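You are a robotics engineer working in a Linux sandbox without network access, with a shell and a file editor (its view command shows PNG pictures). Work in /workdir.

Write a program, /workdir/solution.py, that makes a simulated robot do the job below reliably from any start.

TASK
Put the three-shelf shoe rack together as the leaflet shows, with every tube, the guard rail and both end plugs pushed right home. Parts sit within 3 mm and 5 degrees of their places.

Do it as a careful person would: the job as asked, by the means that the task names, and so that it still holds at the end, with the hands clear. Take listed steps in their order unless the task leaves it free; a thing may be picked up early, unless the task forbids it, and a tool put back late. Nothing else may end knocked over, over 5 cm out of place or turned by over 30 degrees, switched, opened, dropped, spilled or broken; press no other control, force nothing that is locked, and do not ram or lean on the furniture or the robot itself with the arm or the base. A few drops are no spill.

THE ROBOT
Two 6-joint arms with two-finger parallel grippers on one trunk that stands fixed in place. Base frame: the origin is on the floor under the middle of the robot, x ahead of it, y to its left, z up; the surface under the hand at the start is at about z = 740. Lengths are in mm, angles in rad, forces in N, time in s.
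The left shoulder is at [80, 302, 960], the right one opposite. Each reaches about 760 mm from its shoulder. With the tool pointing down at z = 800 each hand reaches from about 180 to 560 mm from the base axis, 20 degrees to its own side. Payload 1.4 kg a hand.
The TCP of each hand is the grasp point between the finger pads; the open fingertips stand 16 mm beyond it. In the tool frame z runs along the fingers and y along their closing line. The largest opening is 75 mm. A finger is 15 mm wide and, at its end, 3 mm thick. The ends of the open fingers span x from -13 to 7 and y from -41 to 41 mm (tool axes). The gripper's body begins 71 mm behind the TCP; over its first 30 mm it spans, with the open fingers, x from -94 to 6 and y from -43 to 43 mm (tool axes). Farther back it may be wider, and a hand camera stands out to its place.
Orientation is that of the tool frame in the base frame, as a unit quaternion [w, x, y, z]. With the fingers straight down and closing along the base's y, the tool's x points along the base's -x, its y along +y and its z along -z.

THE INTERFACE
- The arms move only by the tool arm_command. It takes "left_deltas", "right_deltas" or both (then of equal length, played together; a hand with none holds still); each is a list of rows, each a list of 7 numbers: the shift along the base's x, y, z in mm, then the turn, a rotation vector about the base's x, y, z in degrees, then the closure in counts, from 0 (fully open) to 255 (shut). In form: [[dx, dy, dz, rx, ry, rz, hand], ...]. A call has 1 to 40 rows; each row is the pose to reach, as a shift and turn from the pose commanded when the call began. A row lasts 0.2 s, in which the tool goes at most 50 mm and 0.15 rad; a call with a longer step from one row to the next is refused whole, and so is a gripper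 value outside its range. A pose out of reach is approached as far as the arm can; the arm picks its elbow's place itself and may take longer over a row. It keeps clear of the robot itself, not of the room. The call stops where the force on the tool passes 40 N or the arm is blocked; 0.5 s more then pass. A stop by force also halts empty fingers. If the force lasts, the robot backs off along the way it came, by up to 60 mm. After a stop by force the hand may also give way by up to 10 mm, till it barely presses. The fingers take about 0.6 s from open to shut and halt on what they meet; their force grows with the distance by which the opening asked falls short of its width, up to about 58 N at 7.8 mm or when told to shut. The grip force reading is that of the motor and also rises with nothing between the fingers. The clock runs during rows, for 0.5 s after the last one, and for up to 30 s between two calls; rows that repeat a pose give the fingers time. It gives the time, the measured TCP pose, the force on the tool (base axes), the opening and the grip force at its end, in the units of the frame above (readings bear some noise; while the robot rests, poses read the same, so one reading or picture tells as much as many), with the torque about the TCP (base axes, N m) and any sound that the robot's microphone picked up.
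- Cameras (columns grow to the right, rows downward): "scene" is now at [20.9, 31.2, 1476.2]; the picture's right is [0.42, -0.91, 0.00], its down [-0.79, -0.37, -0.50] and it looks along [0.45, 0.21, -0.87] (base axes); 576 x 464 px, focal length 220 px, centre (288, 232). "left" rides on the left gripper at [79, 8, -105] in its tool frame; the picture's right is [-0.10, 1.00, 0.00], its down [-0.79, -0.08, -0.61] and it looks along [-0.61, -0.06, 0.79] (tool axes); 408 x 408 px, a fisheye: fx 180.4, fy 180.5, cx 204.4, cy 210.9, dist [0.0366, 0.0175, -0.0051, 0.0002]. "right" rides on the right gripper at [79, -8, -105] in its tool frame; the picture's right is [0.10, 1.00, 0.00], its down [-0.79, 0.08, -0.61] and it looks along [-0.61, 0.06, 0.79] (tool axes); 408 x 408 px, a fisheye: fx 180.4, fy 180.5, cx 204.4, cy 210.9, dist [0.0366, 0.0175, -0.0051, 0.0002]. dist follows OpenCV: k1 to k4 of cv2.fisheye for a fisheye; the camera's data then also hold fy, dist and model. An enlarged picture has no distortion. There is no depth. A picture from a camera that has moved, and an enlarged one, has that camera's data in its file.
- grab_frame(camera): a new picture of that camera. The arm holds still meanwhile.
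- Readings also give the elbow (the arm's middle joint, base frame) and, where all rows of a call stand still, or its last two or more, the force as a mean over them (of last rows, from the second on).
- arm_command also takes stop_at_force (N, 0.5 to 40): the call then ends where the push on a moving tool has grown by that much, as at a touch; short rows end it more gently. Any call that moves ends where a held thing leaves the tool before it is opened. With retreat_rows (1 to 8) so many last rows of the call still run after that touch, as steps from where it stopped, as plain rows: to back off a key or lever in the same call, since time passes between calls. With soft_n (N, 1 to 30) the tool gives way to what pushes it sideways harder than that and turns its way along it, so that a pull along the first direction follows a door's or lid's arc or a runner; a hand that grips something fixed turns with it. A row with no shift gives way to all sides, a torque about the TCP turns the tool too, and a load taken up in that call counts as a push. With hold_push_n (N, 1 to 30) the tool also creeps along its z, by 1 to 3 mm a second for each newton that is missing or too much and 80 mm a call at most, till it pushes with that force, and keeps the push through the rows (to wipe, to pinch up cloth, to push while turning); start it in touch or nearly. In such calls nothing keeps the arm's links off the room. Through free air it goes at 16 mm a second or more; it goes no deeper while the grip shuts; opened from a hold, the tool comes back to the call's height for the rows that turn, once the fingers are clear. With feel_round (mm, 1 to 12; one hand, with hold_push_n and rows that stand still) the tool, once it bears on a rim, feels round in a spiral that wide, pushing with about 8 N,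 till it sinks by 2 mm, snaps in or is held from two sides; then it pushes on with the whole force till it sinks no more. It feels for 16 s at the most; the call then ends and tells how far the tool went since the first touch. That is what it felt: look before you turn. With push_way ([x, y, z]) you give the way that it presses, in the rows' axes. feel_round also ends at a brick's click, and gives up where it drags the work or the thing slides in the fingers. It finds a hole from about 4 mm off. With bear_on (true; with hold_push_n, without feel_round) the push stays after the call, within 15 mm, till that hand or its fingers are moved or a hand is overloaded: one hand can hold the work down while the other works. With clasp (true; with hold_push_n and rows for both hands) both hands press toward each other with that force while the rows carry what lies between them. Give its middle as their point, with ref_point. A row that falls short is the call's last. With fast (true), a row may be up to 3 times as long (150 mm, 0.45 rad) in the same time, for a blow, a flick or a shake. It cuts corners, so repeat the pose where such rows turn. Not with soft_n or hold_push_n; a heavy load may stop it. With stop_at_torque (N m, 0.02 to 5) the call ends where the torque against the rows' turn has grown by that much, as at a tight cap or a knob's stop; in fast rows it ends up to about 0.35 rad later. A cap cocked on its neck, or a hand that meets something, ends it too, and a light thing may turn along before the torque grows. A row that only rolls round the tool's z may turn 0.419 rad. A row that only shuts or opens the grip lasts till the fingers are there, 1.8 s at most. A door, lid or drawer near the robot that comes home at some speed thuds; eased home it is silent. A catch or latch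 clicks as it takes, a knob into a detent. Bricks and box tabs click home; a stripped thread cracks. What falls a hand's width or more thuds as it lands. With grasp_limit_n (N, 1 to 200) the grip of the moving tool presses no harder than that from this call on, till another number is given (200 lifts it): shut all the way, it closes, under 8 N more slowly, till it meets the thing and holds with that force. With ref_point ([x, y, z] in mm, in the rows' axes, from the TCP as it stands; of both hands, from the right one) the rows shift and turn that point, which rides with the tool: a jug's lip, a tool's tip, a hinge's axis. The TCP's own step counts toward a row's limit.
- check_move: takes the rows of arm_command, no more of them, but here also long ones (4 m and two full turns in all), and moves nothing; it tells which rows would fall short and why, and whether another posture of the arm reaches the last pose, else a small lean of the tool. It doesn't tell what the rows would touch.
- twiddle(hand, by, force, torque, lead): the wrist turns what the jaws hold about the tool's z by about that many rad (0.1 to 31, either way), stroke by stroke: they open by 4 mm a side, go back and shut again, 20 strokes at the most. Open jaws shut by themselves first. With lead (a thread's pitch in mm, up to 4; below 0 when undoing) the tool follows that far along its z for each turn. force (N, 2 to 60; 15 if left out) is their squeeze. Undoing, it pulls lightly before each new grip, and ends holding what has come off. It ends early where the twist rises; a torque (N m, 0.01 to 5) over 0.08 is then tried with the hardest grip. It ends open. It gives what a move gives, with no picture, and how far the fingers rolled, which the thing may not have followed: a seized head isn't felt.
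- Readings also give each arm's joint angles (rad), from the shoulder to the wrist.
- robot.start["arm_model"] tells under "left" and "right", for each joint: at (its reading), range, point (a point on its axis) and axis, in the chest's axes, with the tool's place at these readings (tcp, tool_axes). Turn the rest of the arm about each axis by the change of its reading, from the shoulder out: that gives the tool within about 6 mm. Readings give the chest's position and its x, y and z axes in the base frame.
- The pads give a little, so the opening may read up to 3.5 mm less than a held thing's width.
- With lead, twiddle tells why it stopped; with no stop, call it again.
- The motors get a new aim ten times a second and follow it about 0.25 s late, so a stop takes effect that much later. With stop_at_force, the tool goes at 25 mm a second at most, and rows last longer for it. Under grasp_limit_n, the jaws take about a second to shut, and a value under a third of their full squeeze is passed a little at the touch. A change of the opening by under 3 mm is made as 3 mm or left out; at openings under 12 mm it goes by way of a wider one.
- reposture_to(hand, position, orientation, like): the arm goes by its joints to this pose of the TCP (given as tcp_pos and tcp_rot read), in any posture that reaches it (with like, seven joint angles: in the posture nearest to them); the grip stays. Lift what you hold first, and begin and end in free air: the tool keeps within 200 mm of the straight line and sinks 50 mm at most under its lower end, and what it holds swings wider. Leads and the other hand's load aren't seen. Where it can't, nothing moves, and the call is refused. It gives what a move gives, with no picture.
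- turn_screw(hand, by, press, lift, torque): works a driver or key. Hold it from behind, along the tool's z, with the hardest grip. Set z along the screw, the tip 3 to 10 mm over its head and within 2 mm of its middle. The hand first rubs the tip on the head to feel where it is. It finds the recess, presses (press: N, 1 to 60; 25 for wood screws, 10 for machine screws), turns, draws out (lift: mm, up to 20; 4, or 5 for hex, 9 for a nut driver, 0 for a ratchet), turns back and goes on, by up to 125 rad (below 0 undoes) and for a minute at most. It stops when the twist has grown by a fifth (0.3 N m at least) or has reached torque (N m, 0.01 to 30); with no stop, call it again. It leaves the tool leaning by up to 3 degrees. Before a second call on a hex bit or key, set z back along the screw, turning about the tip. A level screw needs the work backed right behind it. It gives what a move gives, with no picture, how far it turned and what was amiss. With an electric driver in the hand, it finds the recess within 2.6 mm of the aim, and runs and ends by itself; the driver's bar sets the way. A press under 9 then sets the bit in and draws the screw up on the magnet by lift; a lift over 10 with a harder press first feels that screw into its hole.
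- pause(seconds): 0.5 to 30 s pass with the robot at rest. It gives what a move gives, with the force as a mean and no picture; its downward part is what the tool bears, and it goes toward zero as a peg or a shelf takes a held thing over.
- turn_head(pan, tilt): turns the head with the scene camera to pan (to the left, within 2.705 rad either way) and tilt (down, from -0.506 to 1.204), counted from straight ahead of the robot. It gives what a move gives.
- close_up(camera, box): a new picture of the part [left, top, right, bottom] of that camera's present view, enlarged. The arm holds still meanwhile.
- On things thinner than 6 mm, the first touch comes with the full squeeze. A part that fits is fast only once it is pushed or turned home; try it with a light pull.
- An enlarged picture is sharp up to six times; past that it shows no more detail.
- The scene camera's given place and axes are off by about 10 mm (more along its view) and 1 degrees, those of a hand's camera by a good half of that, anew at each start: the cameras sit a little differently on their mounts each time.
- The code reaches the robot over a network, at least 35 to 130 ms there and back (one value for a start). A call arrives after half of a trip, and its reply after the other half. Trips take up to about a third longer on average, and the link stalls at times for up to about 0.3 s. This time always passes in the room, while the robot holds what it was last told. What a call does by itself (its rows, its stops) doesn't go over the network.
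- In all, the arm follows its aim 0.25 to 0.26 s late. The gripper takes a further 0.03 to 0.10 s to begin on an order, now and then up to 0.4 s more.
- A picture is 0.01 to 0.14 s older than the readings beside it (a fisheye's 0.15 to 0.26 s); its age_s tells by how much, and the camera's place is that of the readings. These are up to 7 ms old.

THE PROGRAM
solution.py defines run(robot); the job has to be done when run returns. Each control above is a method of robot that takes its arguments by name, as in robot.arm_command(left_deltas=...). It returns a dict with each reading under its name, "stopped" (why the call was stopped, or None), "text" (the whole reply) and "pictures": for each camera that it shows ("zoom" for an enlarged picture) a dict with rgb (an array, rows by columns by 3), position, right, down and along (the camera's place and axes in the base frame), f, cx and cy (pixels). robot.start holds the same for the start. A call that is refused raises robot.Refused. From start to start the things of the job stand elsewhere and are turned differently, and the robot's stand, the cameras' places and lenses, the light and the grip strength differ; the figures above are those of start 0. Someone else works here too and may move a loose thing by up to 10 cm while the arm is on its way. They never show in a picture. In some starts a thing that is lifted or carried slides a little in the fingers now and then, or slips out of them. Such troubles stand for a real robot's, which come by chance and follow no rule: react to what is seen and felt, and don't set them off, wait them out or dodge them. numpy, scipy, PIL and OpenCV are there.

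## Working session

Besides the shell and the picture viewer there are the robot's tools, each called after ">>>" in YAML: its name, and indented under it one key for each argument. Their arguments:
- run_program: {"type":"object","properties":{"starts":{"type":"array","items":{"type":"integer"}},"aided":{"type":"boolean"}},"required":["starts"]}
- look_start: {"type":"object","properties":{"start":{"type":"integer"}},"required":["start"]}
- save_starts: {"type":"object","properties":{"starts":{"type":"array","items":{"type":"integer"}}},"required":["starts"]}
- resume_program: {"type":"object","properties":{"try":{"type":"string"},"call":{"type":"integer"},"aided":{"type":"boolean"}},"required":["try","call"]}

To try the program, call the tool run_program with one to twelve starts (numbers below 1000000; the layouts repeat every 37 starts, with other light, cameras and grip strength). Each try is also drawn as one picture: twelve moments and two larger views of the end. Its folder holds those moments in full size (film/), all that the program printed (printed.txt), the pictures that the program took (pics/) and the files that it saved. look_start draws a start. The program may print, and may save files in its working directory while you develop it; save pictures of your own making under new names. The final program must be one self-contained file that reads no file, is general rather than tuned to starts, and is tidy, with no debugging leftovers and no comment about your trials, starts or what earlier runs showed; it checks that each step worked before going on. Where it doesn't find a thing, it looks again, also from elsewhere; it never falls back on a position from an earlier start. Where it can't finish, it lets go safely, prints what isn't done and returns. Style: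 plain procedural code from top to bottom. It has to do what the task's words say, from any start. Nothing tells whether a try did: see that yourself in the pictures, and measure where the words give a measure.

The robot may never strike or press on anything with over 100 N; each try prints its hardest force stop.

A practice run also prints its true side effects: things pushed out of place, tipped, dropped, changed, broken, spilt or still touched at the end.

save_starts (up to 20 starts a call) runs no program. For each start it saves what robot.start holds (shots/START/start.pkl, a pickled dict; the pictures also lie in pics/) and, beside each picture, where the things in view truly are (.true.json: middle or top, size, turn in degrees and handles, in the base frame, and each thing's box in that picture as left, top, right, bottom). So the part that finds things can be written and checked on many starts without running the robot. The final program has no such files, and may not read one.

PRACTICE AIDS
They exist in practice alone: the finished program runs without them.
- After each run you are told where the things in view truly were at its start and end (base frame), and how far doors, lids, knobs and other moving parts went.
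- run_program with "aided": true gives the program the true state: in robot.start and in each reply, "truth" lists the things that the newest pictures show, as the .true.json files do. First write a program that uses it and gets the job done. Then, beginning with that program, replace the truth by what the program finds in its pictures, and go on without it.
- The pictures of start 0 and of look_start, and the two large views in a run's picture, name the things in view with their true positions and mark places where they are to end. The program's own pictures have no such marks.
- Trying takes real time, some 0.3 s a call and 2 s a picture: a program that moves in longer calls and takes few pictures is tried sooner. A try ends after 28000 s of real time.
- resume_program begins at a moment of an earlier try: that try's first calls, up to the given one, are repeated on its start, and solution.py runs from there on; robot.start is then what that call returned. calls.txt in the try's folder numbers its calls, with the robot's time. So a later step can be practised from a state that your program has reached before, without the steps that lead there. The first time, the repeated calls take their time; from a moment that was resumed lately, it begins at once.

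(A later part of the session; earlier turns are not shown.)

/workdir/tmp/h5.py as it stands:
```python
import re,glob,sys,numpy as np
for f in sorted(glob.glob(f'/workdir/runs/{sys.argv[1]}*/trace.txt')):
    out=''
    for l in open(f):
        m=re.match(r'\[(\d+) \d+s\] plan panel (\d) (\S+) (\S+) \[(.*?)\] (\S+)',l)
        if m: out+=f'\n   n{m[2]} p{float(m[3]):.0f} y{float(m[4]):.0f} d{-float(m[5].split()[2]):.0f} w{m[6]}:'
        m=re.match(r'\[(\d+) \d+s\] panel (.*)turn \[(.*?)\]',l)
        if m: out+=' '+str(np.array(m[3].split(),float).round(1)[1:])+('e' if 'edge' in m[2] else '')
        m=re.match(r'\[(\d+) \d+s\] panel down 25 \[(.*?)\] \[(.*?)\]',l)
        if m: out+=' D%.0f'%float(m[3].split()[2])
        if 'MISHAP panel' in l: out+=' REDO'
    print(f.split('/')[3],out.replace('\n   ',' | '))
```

```bash
cd /workdir && cat tmp/x2.py; cat src/dev.py; ls -t tmp/*.py | head -12; cat build.py
```

```text
def peek(tag, near, far):
    close_view('left', [near, far, near + 60 * UP], 20)
    close_view('scene', [near, far, far + 130 * UP], 30)
    held_truth('panel', [0, 0, -61])
    T = held_at('left')
    p, t = true_at('panel', put(T, [0, 0, -61])); note(tag, 'panel', p, t['yaw'], t['tilt'], 'believed yaw', np.degrees(yaw_of(T)), {k: v for k, v in t.items() if k not in ('name', 'centre', 'yaw', 'tilt')})
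    for q in (near, far):
        p, t = true_at('tube', q - 82 * UP); note('   tube', p, t['tilt'], 'believed top', q)
def slide_panel_on(near, far):
    level_pose = panel_between(near, far)
    tilted = about(near, level_pose[:3, 1] * -0.03) @ level_pose
    for _ in range(2):
        bring_panel_to(shift(z=PANEL_HOVER) @ level_pose)
        see_held_panel(near)
        tip = put(S['left']['held']['pose'], NEAR_SLEEVE + SLEEVE_DOWN)
        line('left', tool_for('left', shift(z=6) @ tilted), 8)
        e = settle('left', tool_for('left', shift(z=4) @ tilted), tip, within=(0.6, 2))
        note('panel above', e, put(held_at('left'), FAR_SLEEVE + SLEEVE_DOWN) - far)  # DEV
        peek('above', near, far)
        for depth, pose in ((6, tilted), (25, level_pose)):
            line('left', tool_for('left', shift(z=-depth) @ pose), 3, touch=True)
            note('panel down', depth, put(held_at('left'), NEAR_SLEEVE + SLEEVE_DOWN) - near, put(held_at('left'), FAR_SLEEVE + SLEEVE_DOWN) - far)  # DEV
            peek(depth, near, far)
        if put(held_at('left'), [NEAR_SLEEVE + SLEEVE_DOWN, FAR_SLEEVE + SLEEVE_DOWN])[:, 2].max() < near[2] - 15:
            raise KeyError
        line('left', tool_for('left', shift(z=PANEL_HOVER) @ level_pose), 8)
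    raise KeyError
def main(robot):
    restore(robot, '/workdir/runs/044_start89/upper_tubes.pkl')
    whole_view('scene')
    A = np.array([T[:2, 3] for T in S['rack'][1:] + S['loose']]); B = np.array([truth('shelf', T[:3, 3])[0]['centre'][:2] for T in S['rack'][1:] + S['loose']])
    a, b = (A - A.mean(0)) @ [1, 1j], (B - B.mean(0)) @ [1, 1j]
    R = turn([0, 0, np.angle((a * b.conj()).sum())])
    S['true'] = rigid(R, np.r_[A.mean(0), 0] - R @ np.r_[B.mean(0), 0])
    note('true frame', twist(S['true']))
    place_panels(1)

# ---------------------------------------------------------------- DEV
import pickle, time, traceback, copy as _copy
np.set_printoptions(precision=2, suppress=True, linewidth=200)
DEV = dict(n=0, log=[], t=0.0, trace=[], truth={}, sees=[], marks=[], last='')
PLAIN = ('t', '_tcp_pos', '_tcp_rot', '_contact_force', '_torque', '_finger_gap', '_grip_force', '_joint angles', '_elbow', 'chest position', 'chest axes', 'head pan, tilt', 'truth')
def note(*a):
    DEV['trace'].append(f"[{DEV['n']} {DEV['t']:.0f}s] " + ' '.join(f'{v:.2f}' if isinstance(v, (float, np.floating)) else str(v) for v in a))
def record(name, arguments, reply):
    DEV['n'] += 1; DEV['t'] = reply.get('t', DEV['t']); DEV['reply'] = reply
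    e = dict(n=DEV['n'], name=name, args={k: v for k, v in arguments.items() if 'deltas' not in k})
    if reply.get('pictures'):
        p = list(reply['pictures'].values())[0]
        e['pic'] = {k: v for k, v in p.items() if k != 'rgb'}; e['pic']['eye'] = arguments.get('camera')
        try: e['C'] = eye(arguments['camera']); e['tool'] = {h: where(h) for h in ('left', 'right')}
        except Exception: pass
    if reply.get('truth'):
        e['truth'] = reply['truth']; DEV['truth'] = reply['truth']
    if 'left_tcp_pos' in reply:
        e['rows'] = {k: v[-1] for k, v in arguments.items() if 'deltas' in k}; e['cmd0'] = {h: S[h]['command'] for h in ('left', 'right') if h in S}
        e['r'] = {k: v for k, v in reply.items() if k not in ('pictures', 'text', 'truth')}
        ex = [l for l in reply['text'].split('\n') if l.split(':')[0].replace('left', '').replace('right', '') not in PLAIN and 'joints allow' not in l and 'mean force' not in l and 'stops so far' not in l]
        if ex or reply['stopped']: note('  !', name, reply['stopped'], ex)
    DEV['log'].append(e)
def state(tag, h='left'):
    r = DEV['reply']
    note(tag, h, where(h)[:3, 3], 'lag', chain(h, S[h]['q'])[0][:3, 3] - S[h]['command'][:3, 3], 'F', np.array(r.get(h + '_mean force', S[h]['force'])), 'T', r.get(h + '_torque'), 'gap', S[h]['gap'], 'pitch', np.degrees(np.arcsin(-where(h)[2, 2])))
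def truth(name, near=None):
    T = DEV['truth']; T = T['things'] if isinstance(T, dict) else T
    T = [t for t in T if name in t['name']]
    if near is not None: T = sorted(T, key=lambda t: np.linalg.norm(np.subtract(t['centre'][:len(near)], near)))[:1]
    return T
def tr(name, near):
    for t in truth(name, near): note('   TRUE', t['name'], t['centre'], 'yaw', t['yaw'], 'tilt', t['tilt'], t['foot_top_z'])
def dump(tag='state'):
    pickle.dump(({k: v for k, v in S.items() if k != 'robot'}, DEV['n']), open(tag + '.pkl', 'wb'))
def restore(robot, path):
    s, n = pickle.load(open(path, 'rb')); S.update(s); S['robot'] = robot; DEV['n'] = n; S.setdefault('chance', np.random.default_rng(0))
    for h in ('left', 'right'): S[h]['lengths'] = arm_lengths(S[h])
    if 'pictures' not in robot.start or 'arm_model' not in robot.start or len(robot.start['pictures']) < 3:
        robot.start['pictures'] = S['lenses']
def finish():
    open('trace.txt', 'w').write('\n'.join(DEV['trace']) + '\n'); pickle.dump(DEV['log'], open('log.pkl', 'wb'))
    try: dump('end')
    except Exception: pass
def run(robot):
    DEV['truth'] = robot.start.get('truth') or {}
    try: main(robot)
    except Exception:
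        note(traceback.format_exc()); print(traceback.format_exc()[-600:])
    finally: finish()
def true_frame():
    """table-from-true, from the three shelves"""
    A = np.array([T[:2, 3] for T in S['rack'] + S['loose']]); B = np.array([truth('shelf', a)[0]['centre'][:2] for a in A])
    a, b = (A - A.mean(0)) @ [1, 1j], (B - B.mean(0)) @ [1, 1j]
    R = turn([0, 0, np.angle((a * b.conj()).sum())])
    S['true'] = rigid(R, np.r_[A.mean(0), 0] - R @ np.r_[B.mean(0), 0])
    note('true frame', twist(S['true']), put(S['true'], np.c_[B, B[:, 0] * 0])[:, :2] - A)
def true_at(name, near):
    near = put(inv(S['true']), np.r_[near, 0][:3])[:len(near)]
    t = (truth(name, near) + [dict(name='none', centre=[0, 0, 0], yaw=0, tilt=0, foot_top_z=0)])[0]
    return put(S['true'], t['centre']), t
def trt(name, near):
    p, t = true_at(name, near); note('   TRUE', t['name'], p, 'yaw', t['yaw'] + np.degrees(yaw_of(S['true'])), 'tilt', t['tilt'], t['foot_top_z'])
def knobs():
    return eval(open('/workdir/tmp/knobs.txt').read())
def told(tag, belief, T, *points):
    points = points or [np.zeros(3)]
    note(tag, '|'.join(DEV['sees']), 'turn', np.degrees(twist(inv(T) @ belief['T'])[3:]), *[f"moved {put(belief['T'], p) - put(T, p)} sd {np.sqrt(np.diag(point_doubt(belief, p))).round(1)}" for p in points])
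    DEV['sees'] = []
    if DEV['log']: DEV['log'][-1].setdefault('told', []).append((tag, belief['T'], T))
def held_truth(name, centre):
    if DEV['truth'] and 'true' in S:
        T = held_at('left'); p, t = true_at(name, put(T, centre))
        note('   TRUE held', name, p - put(T, centre), 'tilt', t['tilt'], 'believed', np.degrees(np.arccos(min(1, T[2, 2]))))
def check(tag):
    if DEV['truth'] and tag == 'ready': true_frame()
    dump(tag); note('CHECK', tag, 'at call', DEV['n'], 'real', round(time.time() - DEV['t0']))
def go_on(robot, path, first):
    restore(robot, path)
    steps = [('base_shelf', bring_base_near), ('lower_tubes', place_tubes, 0), ('lower_panels', place_panels, 0), ('middle_shelf', place_shelf, 1),
             ('upper_tubes', place_tubes, 1), ('upper_panels', place_panels, 1), ('top_shelf', place_shelf, 2), ('guard_rail', place_rail), ('end_plugs', place_plugs)]
    for s in steps[first] if isinstance(first, slice) else steps[first:]:
        carry_out(*s[1:]); check(s[0])
DEV['t0'] = time.time()
tmp/h6.py
tmp/h5.py
tmp/h4.py
tmp/x2.py
tmp/x1.py
tmp/h3.py
tmp/h2.py
tmp/h1.py
tmp/g6.py
tmp/p8.py
tmp/g5.py
tmp/p7.py
import sys,os
parts=['core','move','see','shelves','parts','steps']
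txt=''.join(open(f'/workdir/src/{p}.py').read() for p in parts if os.path.exists(f'/workdir/src/{p}.py'))
txt=txt.replace('def run(robot)','def job(robot)')+open('/workdir/src/dev.py').read()
txt+=open(sys.argv[1]).read() if len(sys.argv)>1 else '\ndef main(robot): job(robot)\n'
open('/workdir/solution.py','w').write(txt)
compile(txt,'solution.py','exec')
```

```bash
cd /workdir && sed -n 1,280p src/see.py | grep -n "^def \|^[A-Z_, ]* = " ; sed -n '/^def close_view/,/^def sample/p' src/see.py; cat o2.py
```

```text
4:def camera_pose(picture):
9:def eye(name):
14:def pixels(picture, v):
27:def rays(picture, u):
39:def on_plane(picture, T, u):
41:    X = inv(T)
47:def sample(picture, v):
57:def grid(x0, x1, y0, y1, spacing, z=0.0):
62:def whole_view(name):
68:def close_view(name, points, margin=8.0):
87:def peak(score):
99:def ring_scores(picture, T, centre, reach, radius, wall, spacing, outer, arc=1.0):
107:        M = np.float32([[1, 0, n - k + r * np.cos(angle) / spacing], [0, 1, n - k + r * np.sin(angle) / spacing]])
117:def find_ring(picture, T, centre, reach, radius=6.8, wall=1.9, outer=0.6, arc=1.0):
132:def learn_print(pictures, T, half_x, half_y, spacing=0.6):
142:def detail(image, size):
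147:def match_print(picture, T, copy, reach, half=11, shrink=1):
181:def agreeing(picture, T, points, seen, within):
192:def fit(misses, prior, tolerance):
199:        J = np.array([misses(x + d) - r for d in np.diag(scales)]).T / scales
206:def spread(mm, degrees):
210:def face_points(T, copy):
214:def track_print(pictures, T, copy, prior, rough=False):
220:            C = eye(picture['eye'])
228:        T = T @ nudge(x)
233:def learn_point(hand, picture, point, seen):
241:def locate_hand(hand, faces, rough=False):
244:    H = camera_slopes(hand)
def close_view(name, points, margin=8.0):
    """Enlarged picture round some points of the table frame, or None if they are out of view."""
    lens = S['lenses'][name]
    size = np.array(lens['rgb'].shape[1::-1])
    v = put(eye(name), np.reshape(points, (-1, 3)))
    v = v[v[:, 2] > 0.42 * np.linalg.norm(v, axis=1)]
    u = pixels(lens, v)
    u = u[(u > 0).all(1) & (u < size).all(1)]
    if not len(u):
        return None
    pad = margin * lens['f'] / (v[:, 2] if name == 'scene' else np.linalg.norm(v, axis=1)).min()
    middle, half = (u.min(0) + u.max(0)) / 2, np.maximum(np.ptp(u, axis=0) / 2 + pad, 14)
    border = 0 if name == 'scene' else 7
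    low, high = np.maximum(middle - half, border), np.minimum(middle + half, size - border)
    picture = call('close_up', camera=name, box=[int(round(b)) for b in (*low, *high)])['pictures']['zoom']
    picture['eye'], picture['from'] = name, eye(name)
    return picture


def peak(score):
    """Sub-pixel place of the best score, and that score; -1 if it lies on the border."""
    j, i = np.unravel_index(np.argmax(score), score.shape)
    if not (0 < j < score.shape[0] - 1 and 0 < i < score.shape[1] - 1):
        return np.array([i, j], float), -1.0
    w = score[j - 1:j + 2, i - 1:i + 2].astype(float)
    slope = np.array([w[1, 2] - w[1, 0], w[2, 1] - w[0, 1]]) / 2
    mixed = (w[2, 2] + w[0, 0] - w[0, 2] - w[2, 0]) / 4
    bend = np.array([[w[1, 2] + w[1, 0] - 2 * w[1, 1], mixed], [mixed, w[2, 1] + w[0, 1] - 2 * w[1, 1]]])
    return np.array([i, j]) + np.clip(-np.linalg.solve(bend - 1e-9 * np.eye(2), slope), -1, 1), score[j, i]


def ring_scores(picture, T, centre, reach, radius, wall, spacing, outer, arc=1.0):
    """How well a rim round a dark bore fits at every place near `centre` in the xy plane of T."""
    k = int(round(reach / spacing))
    n = k + int((radius + wall) / spacing) + 2
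    colours, inside = sample(picture, put(T, grid(-n, n, -n, n, 1) * spacing + centre))
    light = np.log(colours.max(2) + 15)

    def at(r, angle):
        M = np.float32([[1, 0, n - k + r * np.cos(angle) / spacing], [0, 1, n - k + r * np.sin(angle) / spacing]])
        return cv2.warpAffine(light, M, (2 * k + 1, 2 * k + 1), flags=cv2.INTER_LINEAR | cv2.WARP_INVERSE_MAP)
    score = 0
    for angle in (np.arange(24) - 11.5) * arc * np.pi / 12:
        rim = at(radius, angle)
        score = score + np.tanh((rim - at(radius - wall, angle)) / 0.25)
        score = score + outer * np.tanh((rim - at(radius + wall, angle)) / 0.25)
    return score / 24 / (1 + outer) * inside[n - k:n + k + 1, n - k:n + k + 1]


def find_ring(picture, T, centre, reach, radius=6.8, wall=1.9, outer=0.6, arc=1.0):
    centre = np.array(centre, float)
    for reach, spacing in ((reach, 0.5), (1.5, 0.25)):
        scores, k = ring_scores(picture, T, centre, reach, radius, wall, spacing, outer, arc), round(reach / spacing)
        tops = np.argwhere((scores == cv2.dilate(scores, np.ones((3, 3), np.uint8)))[1:-1, 1:-1]) + 1
        if not len(tops):
            return centre, -1.0
        j, i = max(tops, key=lambda u: scores[tuple(u)] - 0.12 * ((u - k) ** 2).sum() / k ** 2)
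        u, score = peak(scores[j - 1:j + 2, i - 1:i + 2])
        centre[:2] += (u - 1 + [i, j] - k) * spacing
    return centre, score


# ---------------------------------------------------------------- prints

def learn_print(pictures, T, half_x, half_y, spacing=0.6):
    """Flat copy of a printed face (table-from-face T), from pictures that show it."""
    total, weight = 0, 1e-6
    for picture in pictures:
        colours, inside = sample(picture, put(eye(picture['eye']) @ T, grid(-half_x, half_x, -half_y, half_y, spacing)))
        share = np.minimum(cv2.distanceTransform(inside.astype(np.uint8), cv2.DIST_L2, 3), 40)[..., None]
        total, weight = total + colours * share, weight + share
    return dict(rgb=(total / weight).astype(np.float32), half=np.array([half_x, half_y]), spacing=spacing)


def detail(image, size):
    image = np.sqrt(image.astype(np.float32).clip(0))
    return cv2.GaussianBlur(image, (0, 0), 0.8) - cv2.GaussianBlur(image, (0, 0), size)


def match_print(picture, T, copy, reach, half=11, shrink=1):
    """Points of a print (camera-from-face T) and the pixels where they are truly seen."""
    height, width = np.array(picture['rgb'].shape[:2]) // shrink
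    image = cv2.resize(picture['rgb'][:height * shrink, :width * shrink], (width, height), interpolation=cv2.INTER_AREA)
    fine = (grid(0, 2 * width - 1, 0, 2 * height - 1, 1)[..., :2] + 0.5) * shrink / 2
    place = on_plane(picture, T, fine)[..., :2]
    inside = (np.abs(place) < copy['half']).all(2)
    nothing = np.zeros((0, 3)), np.zeros((0, 2))
    if inside.sum() < 2000:
        return nothing
    place = ((place + copy['half']) / copy['spacing']).clip(-1e4, 1e4).astype(np.float32)
    footprint = np.median(np.minimum(*[np.linalg.norm(np.gradient(place, axis=a), axis=2)[inside] for a in (0, 1)]))
    source = cv2.GaussianBlur(copy['rgb'], (0, 0), max(0.3, 0.5 * footprint))
    model = cv2.remap(source, place[..., 0], place[..., 1], cv2.INTER_LINEAR, borderMode=cv2.BORDER_REPLICATE)
    model = detail(cv2.resize(model, (width, height), interpolation=cv2.INTER_AREA), 0.6 * half)
    image = cv2.copyMakeBorder(detail(image, 0.6 * half), reach, reach, reach, reach, cv2.BORDER_CONSTANT)
    usable = cv2.erode(inside[::2, ::2].astype(np.uint8), np.ones((2 * half + 1,) * 2, np.uint8), borderValue=0)
    stride = max(2 * half // 3, int(np.sqrt(usable.sum() / 120)))
    expected, seen = [], []
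    for j, i in np.argwhere(usable[::stride, ::stride]) * stride:
        patch = model[j - half:j + half + 1, i - half:i + half + 1]
        weak, strong = np.linalg.eigvalsh(np.cov(np.diff(patch, axis=1)[1:].ravel(), np.diff(patch, axis=0)[:, 1:].ravel()))
        if weak < max(0.004, 0.06 * strong):
            continue
        window = image[j - half:j + half + 1 + 2 * reach, i - half:i + half + 1 + 2 * reach]
        u, score = peak(cv2.matchTemplate(window, patch, cv2.TM_CCOEFF_NORMED))
        if score > 0.62:
            expected.append([i, j])
            seen.append(u - reach + [i, j])
    if not seen:
        return nothing
    return on_plane(picture, T, (np.array(expected) + 0.5) * shrink), (np.array(seen) + 0.5) * shrink


def agreeing(picture, T, points, seen, within):
    """The matches that are displaced alike, so that stray ones are left out."""
    if len(points) < 4:
        return points[:0], seen[:0]
    moved = seen - pixels(picture, put(T, points))
    apart = np.linalg.norm(seen[:, None] - seen, axis=2)
    alike = np.linalg.norm(moved[:, None] - moved, axis=2) < within + 0.07 * apart
    keep = alike[alike.sum(1).argmax()]
    return points[keep], seen[keep]


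def fit(misses, prior, tolerance):
    """Small pose change that brings the misses (pixels) to zero, its information, and the misses left."""
    weight = np.linalg.cholesky(np.linalg.inv(prior)).T
    x = np.zeros(6)
    scales = np.array([0.1, 0.1, 0.1, 3e-4, 3e-4, 3e-4])
    for wide in (8, 4, 2, 1, 1, 1):
        r = misses(x)
        J = np.array([misses(x + d) - r for d in np.diag(scales)]).T / scales
        w = 1 / (tolerance ** 2 + (r / wide) ** 2)
        information = J.T @ (J * w[:, None])
        x = x - np.linalg.solve(information + weight.T @ weight, J.T @ (w * r) + weight.T @ weight @ x)
    return x, information, misses(x)


def spread(mm, degrees):
    return np.diag(np.r_[np.broadcast_to(mm, 3), np.radians(np.broadcast_to(degrees, 3))] ** 2)


def face_points(T, copy):
    return put(T, grid(-copy['half'][0], copy['half'][0], -copy['half'][1], copy['half'][1], 15).reshape(-1, 3))


def track_print(pictures, T, copy, prior, rough=False):
    """Pose of a printed face near T, and the number of patches that bear it out."""
    count = 0
    for reach, shrink, tolerance in ((14, 3, 2.0), (6, 2, 1.0), (3, 1, 0.35))[0 if rough else 1:]:
        found = []
        for picture in pictures:
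            C = eye(picture['eye'])
            points, seen = match_print(picture, C @ T, copy, reach, 11 if shrink == 1 else 8, shrink)
            found.append((picture, C, *agreeing(picture, C @ T, points, seen, 2.5 * shrink)))
        if sum(len(f[2]) for f in found) < 6:
            count = 0
            continue
        x, _, left = fit(lambda x: np.concatenate([(pixels(p, put(C @ T @ nudge(x), points)) - seen).ravel()
                                                   for p, C, points, seen in found]), prior, tolerance)
        T = T @ nudge(x)
        count = int((np.linalg.norm(left.reshape(-1, 2), axis=1) < 2 * tolerance).sum())
    return T, count


def learn_point(hand, picture, point, seen):
    """Teach the arm that its camera shows a known point of the table frame where it had placed `seen`."""
    C, pixel = picture['from'], pixels(picture, put(picture['from'], seen))
    x, information, _ = fit(lambda x: pixels(picture, put(inv(nudge(x)) @ C, point)) - pixel, spread(30, 0.01), 0.25 * picture['f'] / put(C, point)[2])
    learn_arm(hand, inv(C) @ nudge(x), np.linalg.inv(information + np.linalg.inv(spread(100, 30))))
    picture['from'] = eye(hand)


def locate_hand(hand, faces, rough=False):
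    """Find the hand's camera against shelf prints at known places and teach that to the arm."""
    copy, C = S['print'], eye(hand)
    H = camera_slopes(hand)
    prior = 4 * H @ S[hand]['cov'] @ H.T + spread(1.0, 0.15)
    start = C

    def improve(pairs, reach, shrink, tolerance):
        found = []
        for picture, T in pairs:
            points, seen = match_print(picture, C @ T, copy, reach, 11 if reach < 5 else 8, shrink)
            points, seen = agreeing(picture, C @ T, points, seen, 2.5 * shrink)
            found.append((picture, put(T, points), seen))
        if sum(len(f[1]) for f in found) < 8:
            return C, None, 0
        x, information, left = fit(lambda x: np.concatenate([(pixels(p, put(inv(nudge(x)) @ start, points)) - seen).ravel()
                                                             for p, points, seen in found]), prior, tolerance)
        good = int((np.linalg.norm(left.reshape(-1, 2), axis=1) < 2 * tolerance).sum())
        return inv(nudge(x)) @ start, information, good

    if rough:
        picture = whole_view(hand)
        for reach, tolerance in ((24, 2.0), (6, 0.7)):
            C, _, good = improve([(picture, T) for T in faces], reach, 1, tolerance)
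    pairs = []
    for T in faces:
        points = face_points(T, copy)
        v = put(C, points)
        points = points[v[:, 2] > 0.58 * np.linalg.norm(v, axis=1)]
        if len(points) > 40 and len(pairs) < 2:
            pairs.append((close_view(hand, points, 0), T))
    pairs = [pair for pair in pairs if pair[0] is not None]
    C, _, good = improve(pairs, 7, 2, 1.0)
    C, information, good = improve(pairs, 3, 1, 0.35)
    note('locate', hand, len(pairs), good, twist(start @ inv(C)) * [1, 1, 1, 57.3, 57.3, 57.3])  # DEV
    if good < 15:
        return False
    learn_arm(hand, inv(C), np.linalg.inv(information * 12 / good + np.linalg.inv(spread(30, 5))) + spread(0.1, 0.015))
    return True

# offline access to the program's functions
import sys,os,pickle
src=''.join(open(f'/workdir/src/{p}.py').read() for p in ['core','move','see','shelves','parts','steps'] if os.path.exists(f'/workdir/src/{p}.py'))
exec(src.replace('def run(robot)','def job(robot)')); exec(open('/workdir/src/dev.py').read())
from PIL import Image
def load_state(p):
    S.update(pickle.load(open('/workdir/runs/'+p,'rb'))[0])
    for h in ('left','right'): S[h]['lengths']=arm_lengths(S[h])
    S.setdefault('chance',np.random.default_rng(0))
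def tile(ims,cols,out='/workdir/tmp/a.png'):
    h=max(i.shape[0] for i in ims);w=max(i.shape[1] for i in ims)
    M=np.zeros((h*((len(ims)+cols-1)//cols),w*cols,3),np.uint8)
    for k,i in enumerate(ims):
        if i.ndim==2: i=np.dstack([i]*3)
        M[k//cols*h:k//cols*h+i.shape[0],k%cols*w:k%cols*w+i.shape[1]]=np.clip(i,0,255)
    Image.fromarray(M).save(out)
import json,glob
def pics(run):
    """pictures of a run, in order, with call number n, C (camera-from-table), tool poses"""
    log=pickle.load(open(f'/workdir/runs/{run}/log.pkl','rb'))
    es=[e for e in log if 'pic' in e]
    fs=sorted(glob.glob(f'/workdir/runs/{run}/pics/*.png'),key=lambda f:int(os.path.basename(f).split('_')[0]))
    fs=[f for f in fs if not os.path.basename(f).startswith('000')]
    fs=fs[len(fs)-len(es):]
    out=[]
    for e,f in zip(es,fs):
        p=dict(e['pic']);p['rgb']=np.array(Image.open(f).convert('RGB'));p['n']=e['n'];p['C']=p['from']=e.get('C');p['tool']=e.get('tool');p['file']=f;p['truth']=e.get('truth');out.append(p)
    return out
def load_log(run): return pickle.load(open(f'/workdir/runs/{run}/log.pkl','rb'))
def mark(p,P,im=None,col=(0,255,0),r=2,C=None):
    im=p['rgb'].copy() if im is None else im
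    for u in pixels(p,put(p['C'] if C is None else C,np.reshape(P,(-1,3)))):
        if np.abs(u).max()<5000: cv2.circle(im,tuple(int(round(v*16-8)) for v in u),int(r*16),col,1,cv2.LINE_AA,4)
    return im
def outline(p,T,z0,z1,r,im,col=(0,255,0),C=None):
    C=p['C'] if C is None else C
    X=C@T;e=inv(X)[:3,3];side=unit(np.cross([0,0,1],e))
    for s in (-1,1): mark(p,put(T,np.linspace([0,0,z0],[0,0,z1],14)+s*r*side),im,col,0.5,C)
    a=np.linspace(0,6.28,16)
    for z in (z0,z1): mark(p,put(T,np.c_[r*np.cos(a),r*np.sin(a),a*0+z]),im,col,0.5,C)
    return im
def show(run,a,b,h='left'):
    load_state(run+'/end.pkl')
    for e in load_log(run):
        if a<=e['n']<=b and 'r' in e and h+'_deltas' in e['rows']:
            c=e['cmd0'][h]; s=np.array(e['rows'][h+'_deltas']); C=rigid(turn(np.radians(s[3:6]))@c[:3,:3], c[:3,3]+s[:3])
            q=np.array(e['r'][h+'_joint angles'])[JOINTS]
            print(e['n'],true_chain(h,q)[0][:3,3].round(1),'lag',(e['r'][h+'_tcp_pos']-C[:3,3]).round(1),'F',e['r'][h+'_contact_force'],'dq',((posture(h,C)[0]-q)*1000).round(),'miss',e.get('miss',np.zeros(3))[:3].round(1),'gap',e['r'][h+'_finger_gap'],'q',q)
```

```bash
cd /workdir && python3 tmp/h5.py 044 2>&1 | cut -c1-170 | head -60; ls runs | tail -5
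```

```text
044_start75  | n3 p60 y-11 d11 w0.70: [0.3 0.3]e [0.2 0. ] D-21 | n1 p50 y0 d13 w0.95: [0.  0.3]e D-23 | n1 p30 y-15 d11 w0.67: [-0.4  0.6]e [ 0.4 -0.2] D-20 | n0 p35 y-6
044_start76  | n1 p65 y-6 d12 w0.84: [-0.2  1. ]e [ 0.1 -0. ] D-25 | n2 p50 y0 d13 w0.95: [-0.1  0. ]e D-22 | n1 p30 y-15 d11 w0.47: [1.  5.1]e [-0.1 -0. ] D0 [0.6 0.4]e 
044_start79  | n3 p60 y-6 d12 w0.59: [-0.1  0.5]e [ 0.1 -0. ] D-23 | n2 p50 y0 d13 w0.95: [0.3 0.9]e D-24 | n0 p30 y-15 d11 w0.77: [-0.3  1.2]e [-0.5 -0.1] D-19 | n0 p30 
044_start81  | n3 p55 y-6 d12 w0.44: [-0.1  0.1]e [-0.2  0. ] D-23 | n2 p50 y0 d13 w0.95: [-0.2  0.7]e D-24 | n1 p25 y-15 d11 w0.43: [-0.5  2.6]e [-0.3  0. ] D-24 | n0 p2
044_start83  | n2 p60 y-6 d12 w0.59: [0.3 0.7]e [-0.2 -0.1] D-22 | n2 p50 y0 d13 w0.95: [-0.2  0.4]e D-24 | n1 p30 y-15 d11 w0.77: [-0.2  2.2]e [-0.3 -0.1] D-18 | n0 p35 
044_start86  | n2 p55 y-6 d12 w0.43: [-0.5  0.3]e [-0.1  0.1] D-22 | n1 p50 y0 d13 w0.95: [-0.2  0.4]e D-23 | n0 p25 y-15 d11 w0.69: [-0.4  0.2]e [-0.1  0.3] D-23 | n0 p2
044_start87  | n3 p60 y-11 d11 w0.71: [-0.2  0.8]e [ 0.1 -0. ] D-26 | n2 p50 y0 d13 w0.95: [ 2.6 -0.4]e D-27 | n1 p30 y-15 d11 w0.77: [-0.6  1.8]e [-0.2  0. ] D-19 | n0 p
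044_start88  | n3 p60 y-11 d11 w0.77: [-0.1  1.3]e [ 0.1 -0.1] D-27 | n2 p50 y0 d13 w0.95: [-0.2  0.3]e D-25 | n1 p30 y-15 d11 w0.77: [-0.2  2.3]e [-0.1 -0.1] D-22 | n0 p
044_start89  | n2 p65 y-6 d12 w0.84: [-0.3  0.5]e [ 0.2 -0.1] D-26 | n2 p50 y0 d13 w0.95: [-0.3  0.1]e D-24 | n1 p30 y-15 d11 w0.43: [0.4 4.4]e [-0.3 -0. ] D-0 [0.7 0.1]e
044_start91  | n2 p65 y-6 d12 w0.84: [-0.1  0. ]e [0. 0.] D-23 | n2 p50 y0 d13 w0.95: [-0.4  0.7]e D-24 | n1 p30 y-15 d11 w0.43: [-0.2  1.6]e [0.  0.1] D-22 | n0 p30 y-11
044_start92 
044_start93  | n3 p65 y-6 d12 w0.82: [-0.1  0.5]e [ 0.2 -0.1] D-24 | n2 p50 y0 d13 w0.95: [-0.2  0.8]e D-20 | n0 p35 y-11 d33 w0.26: [-0.1  0.4]e [ 0.2 -0.1] D-23 | n0 p2
044_start91
044_start92
044_start93
045_start92
046_start89
```

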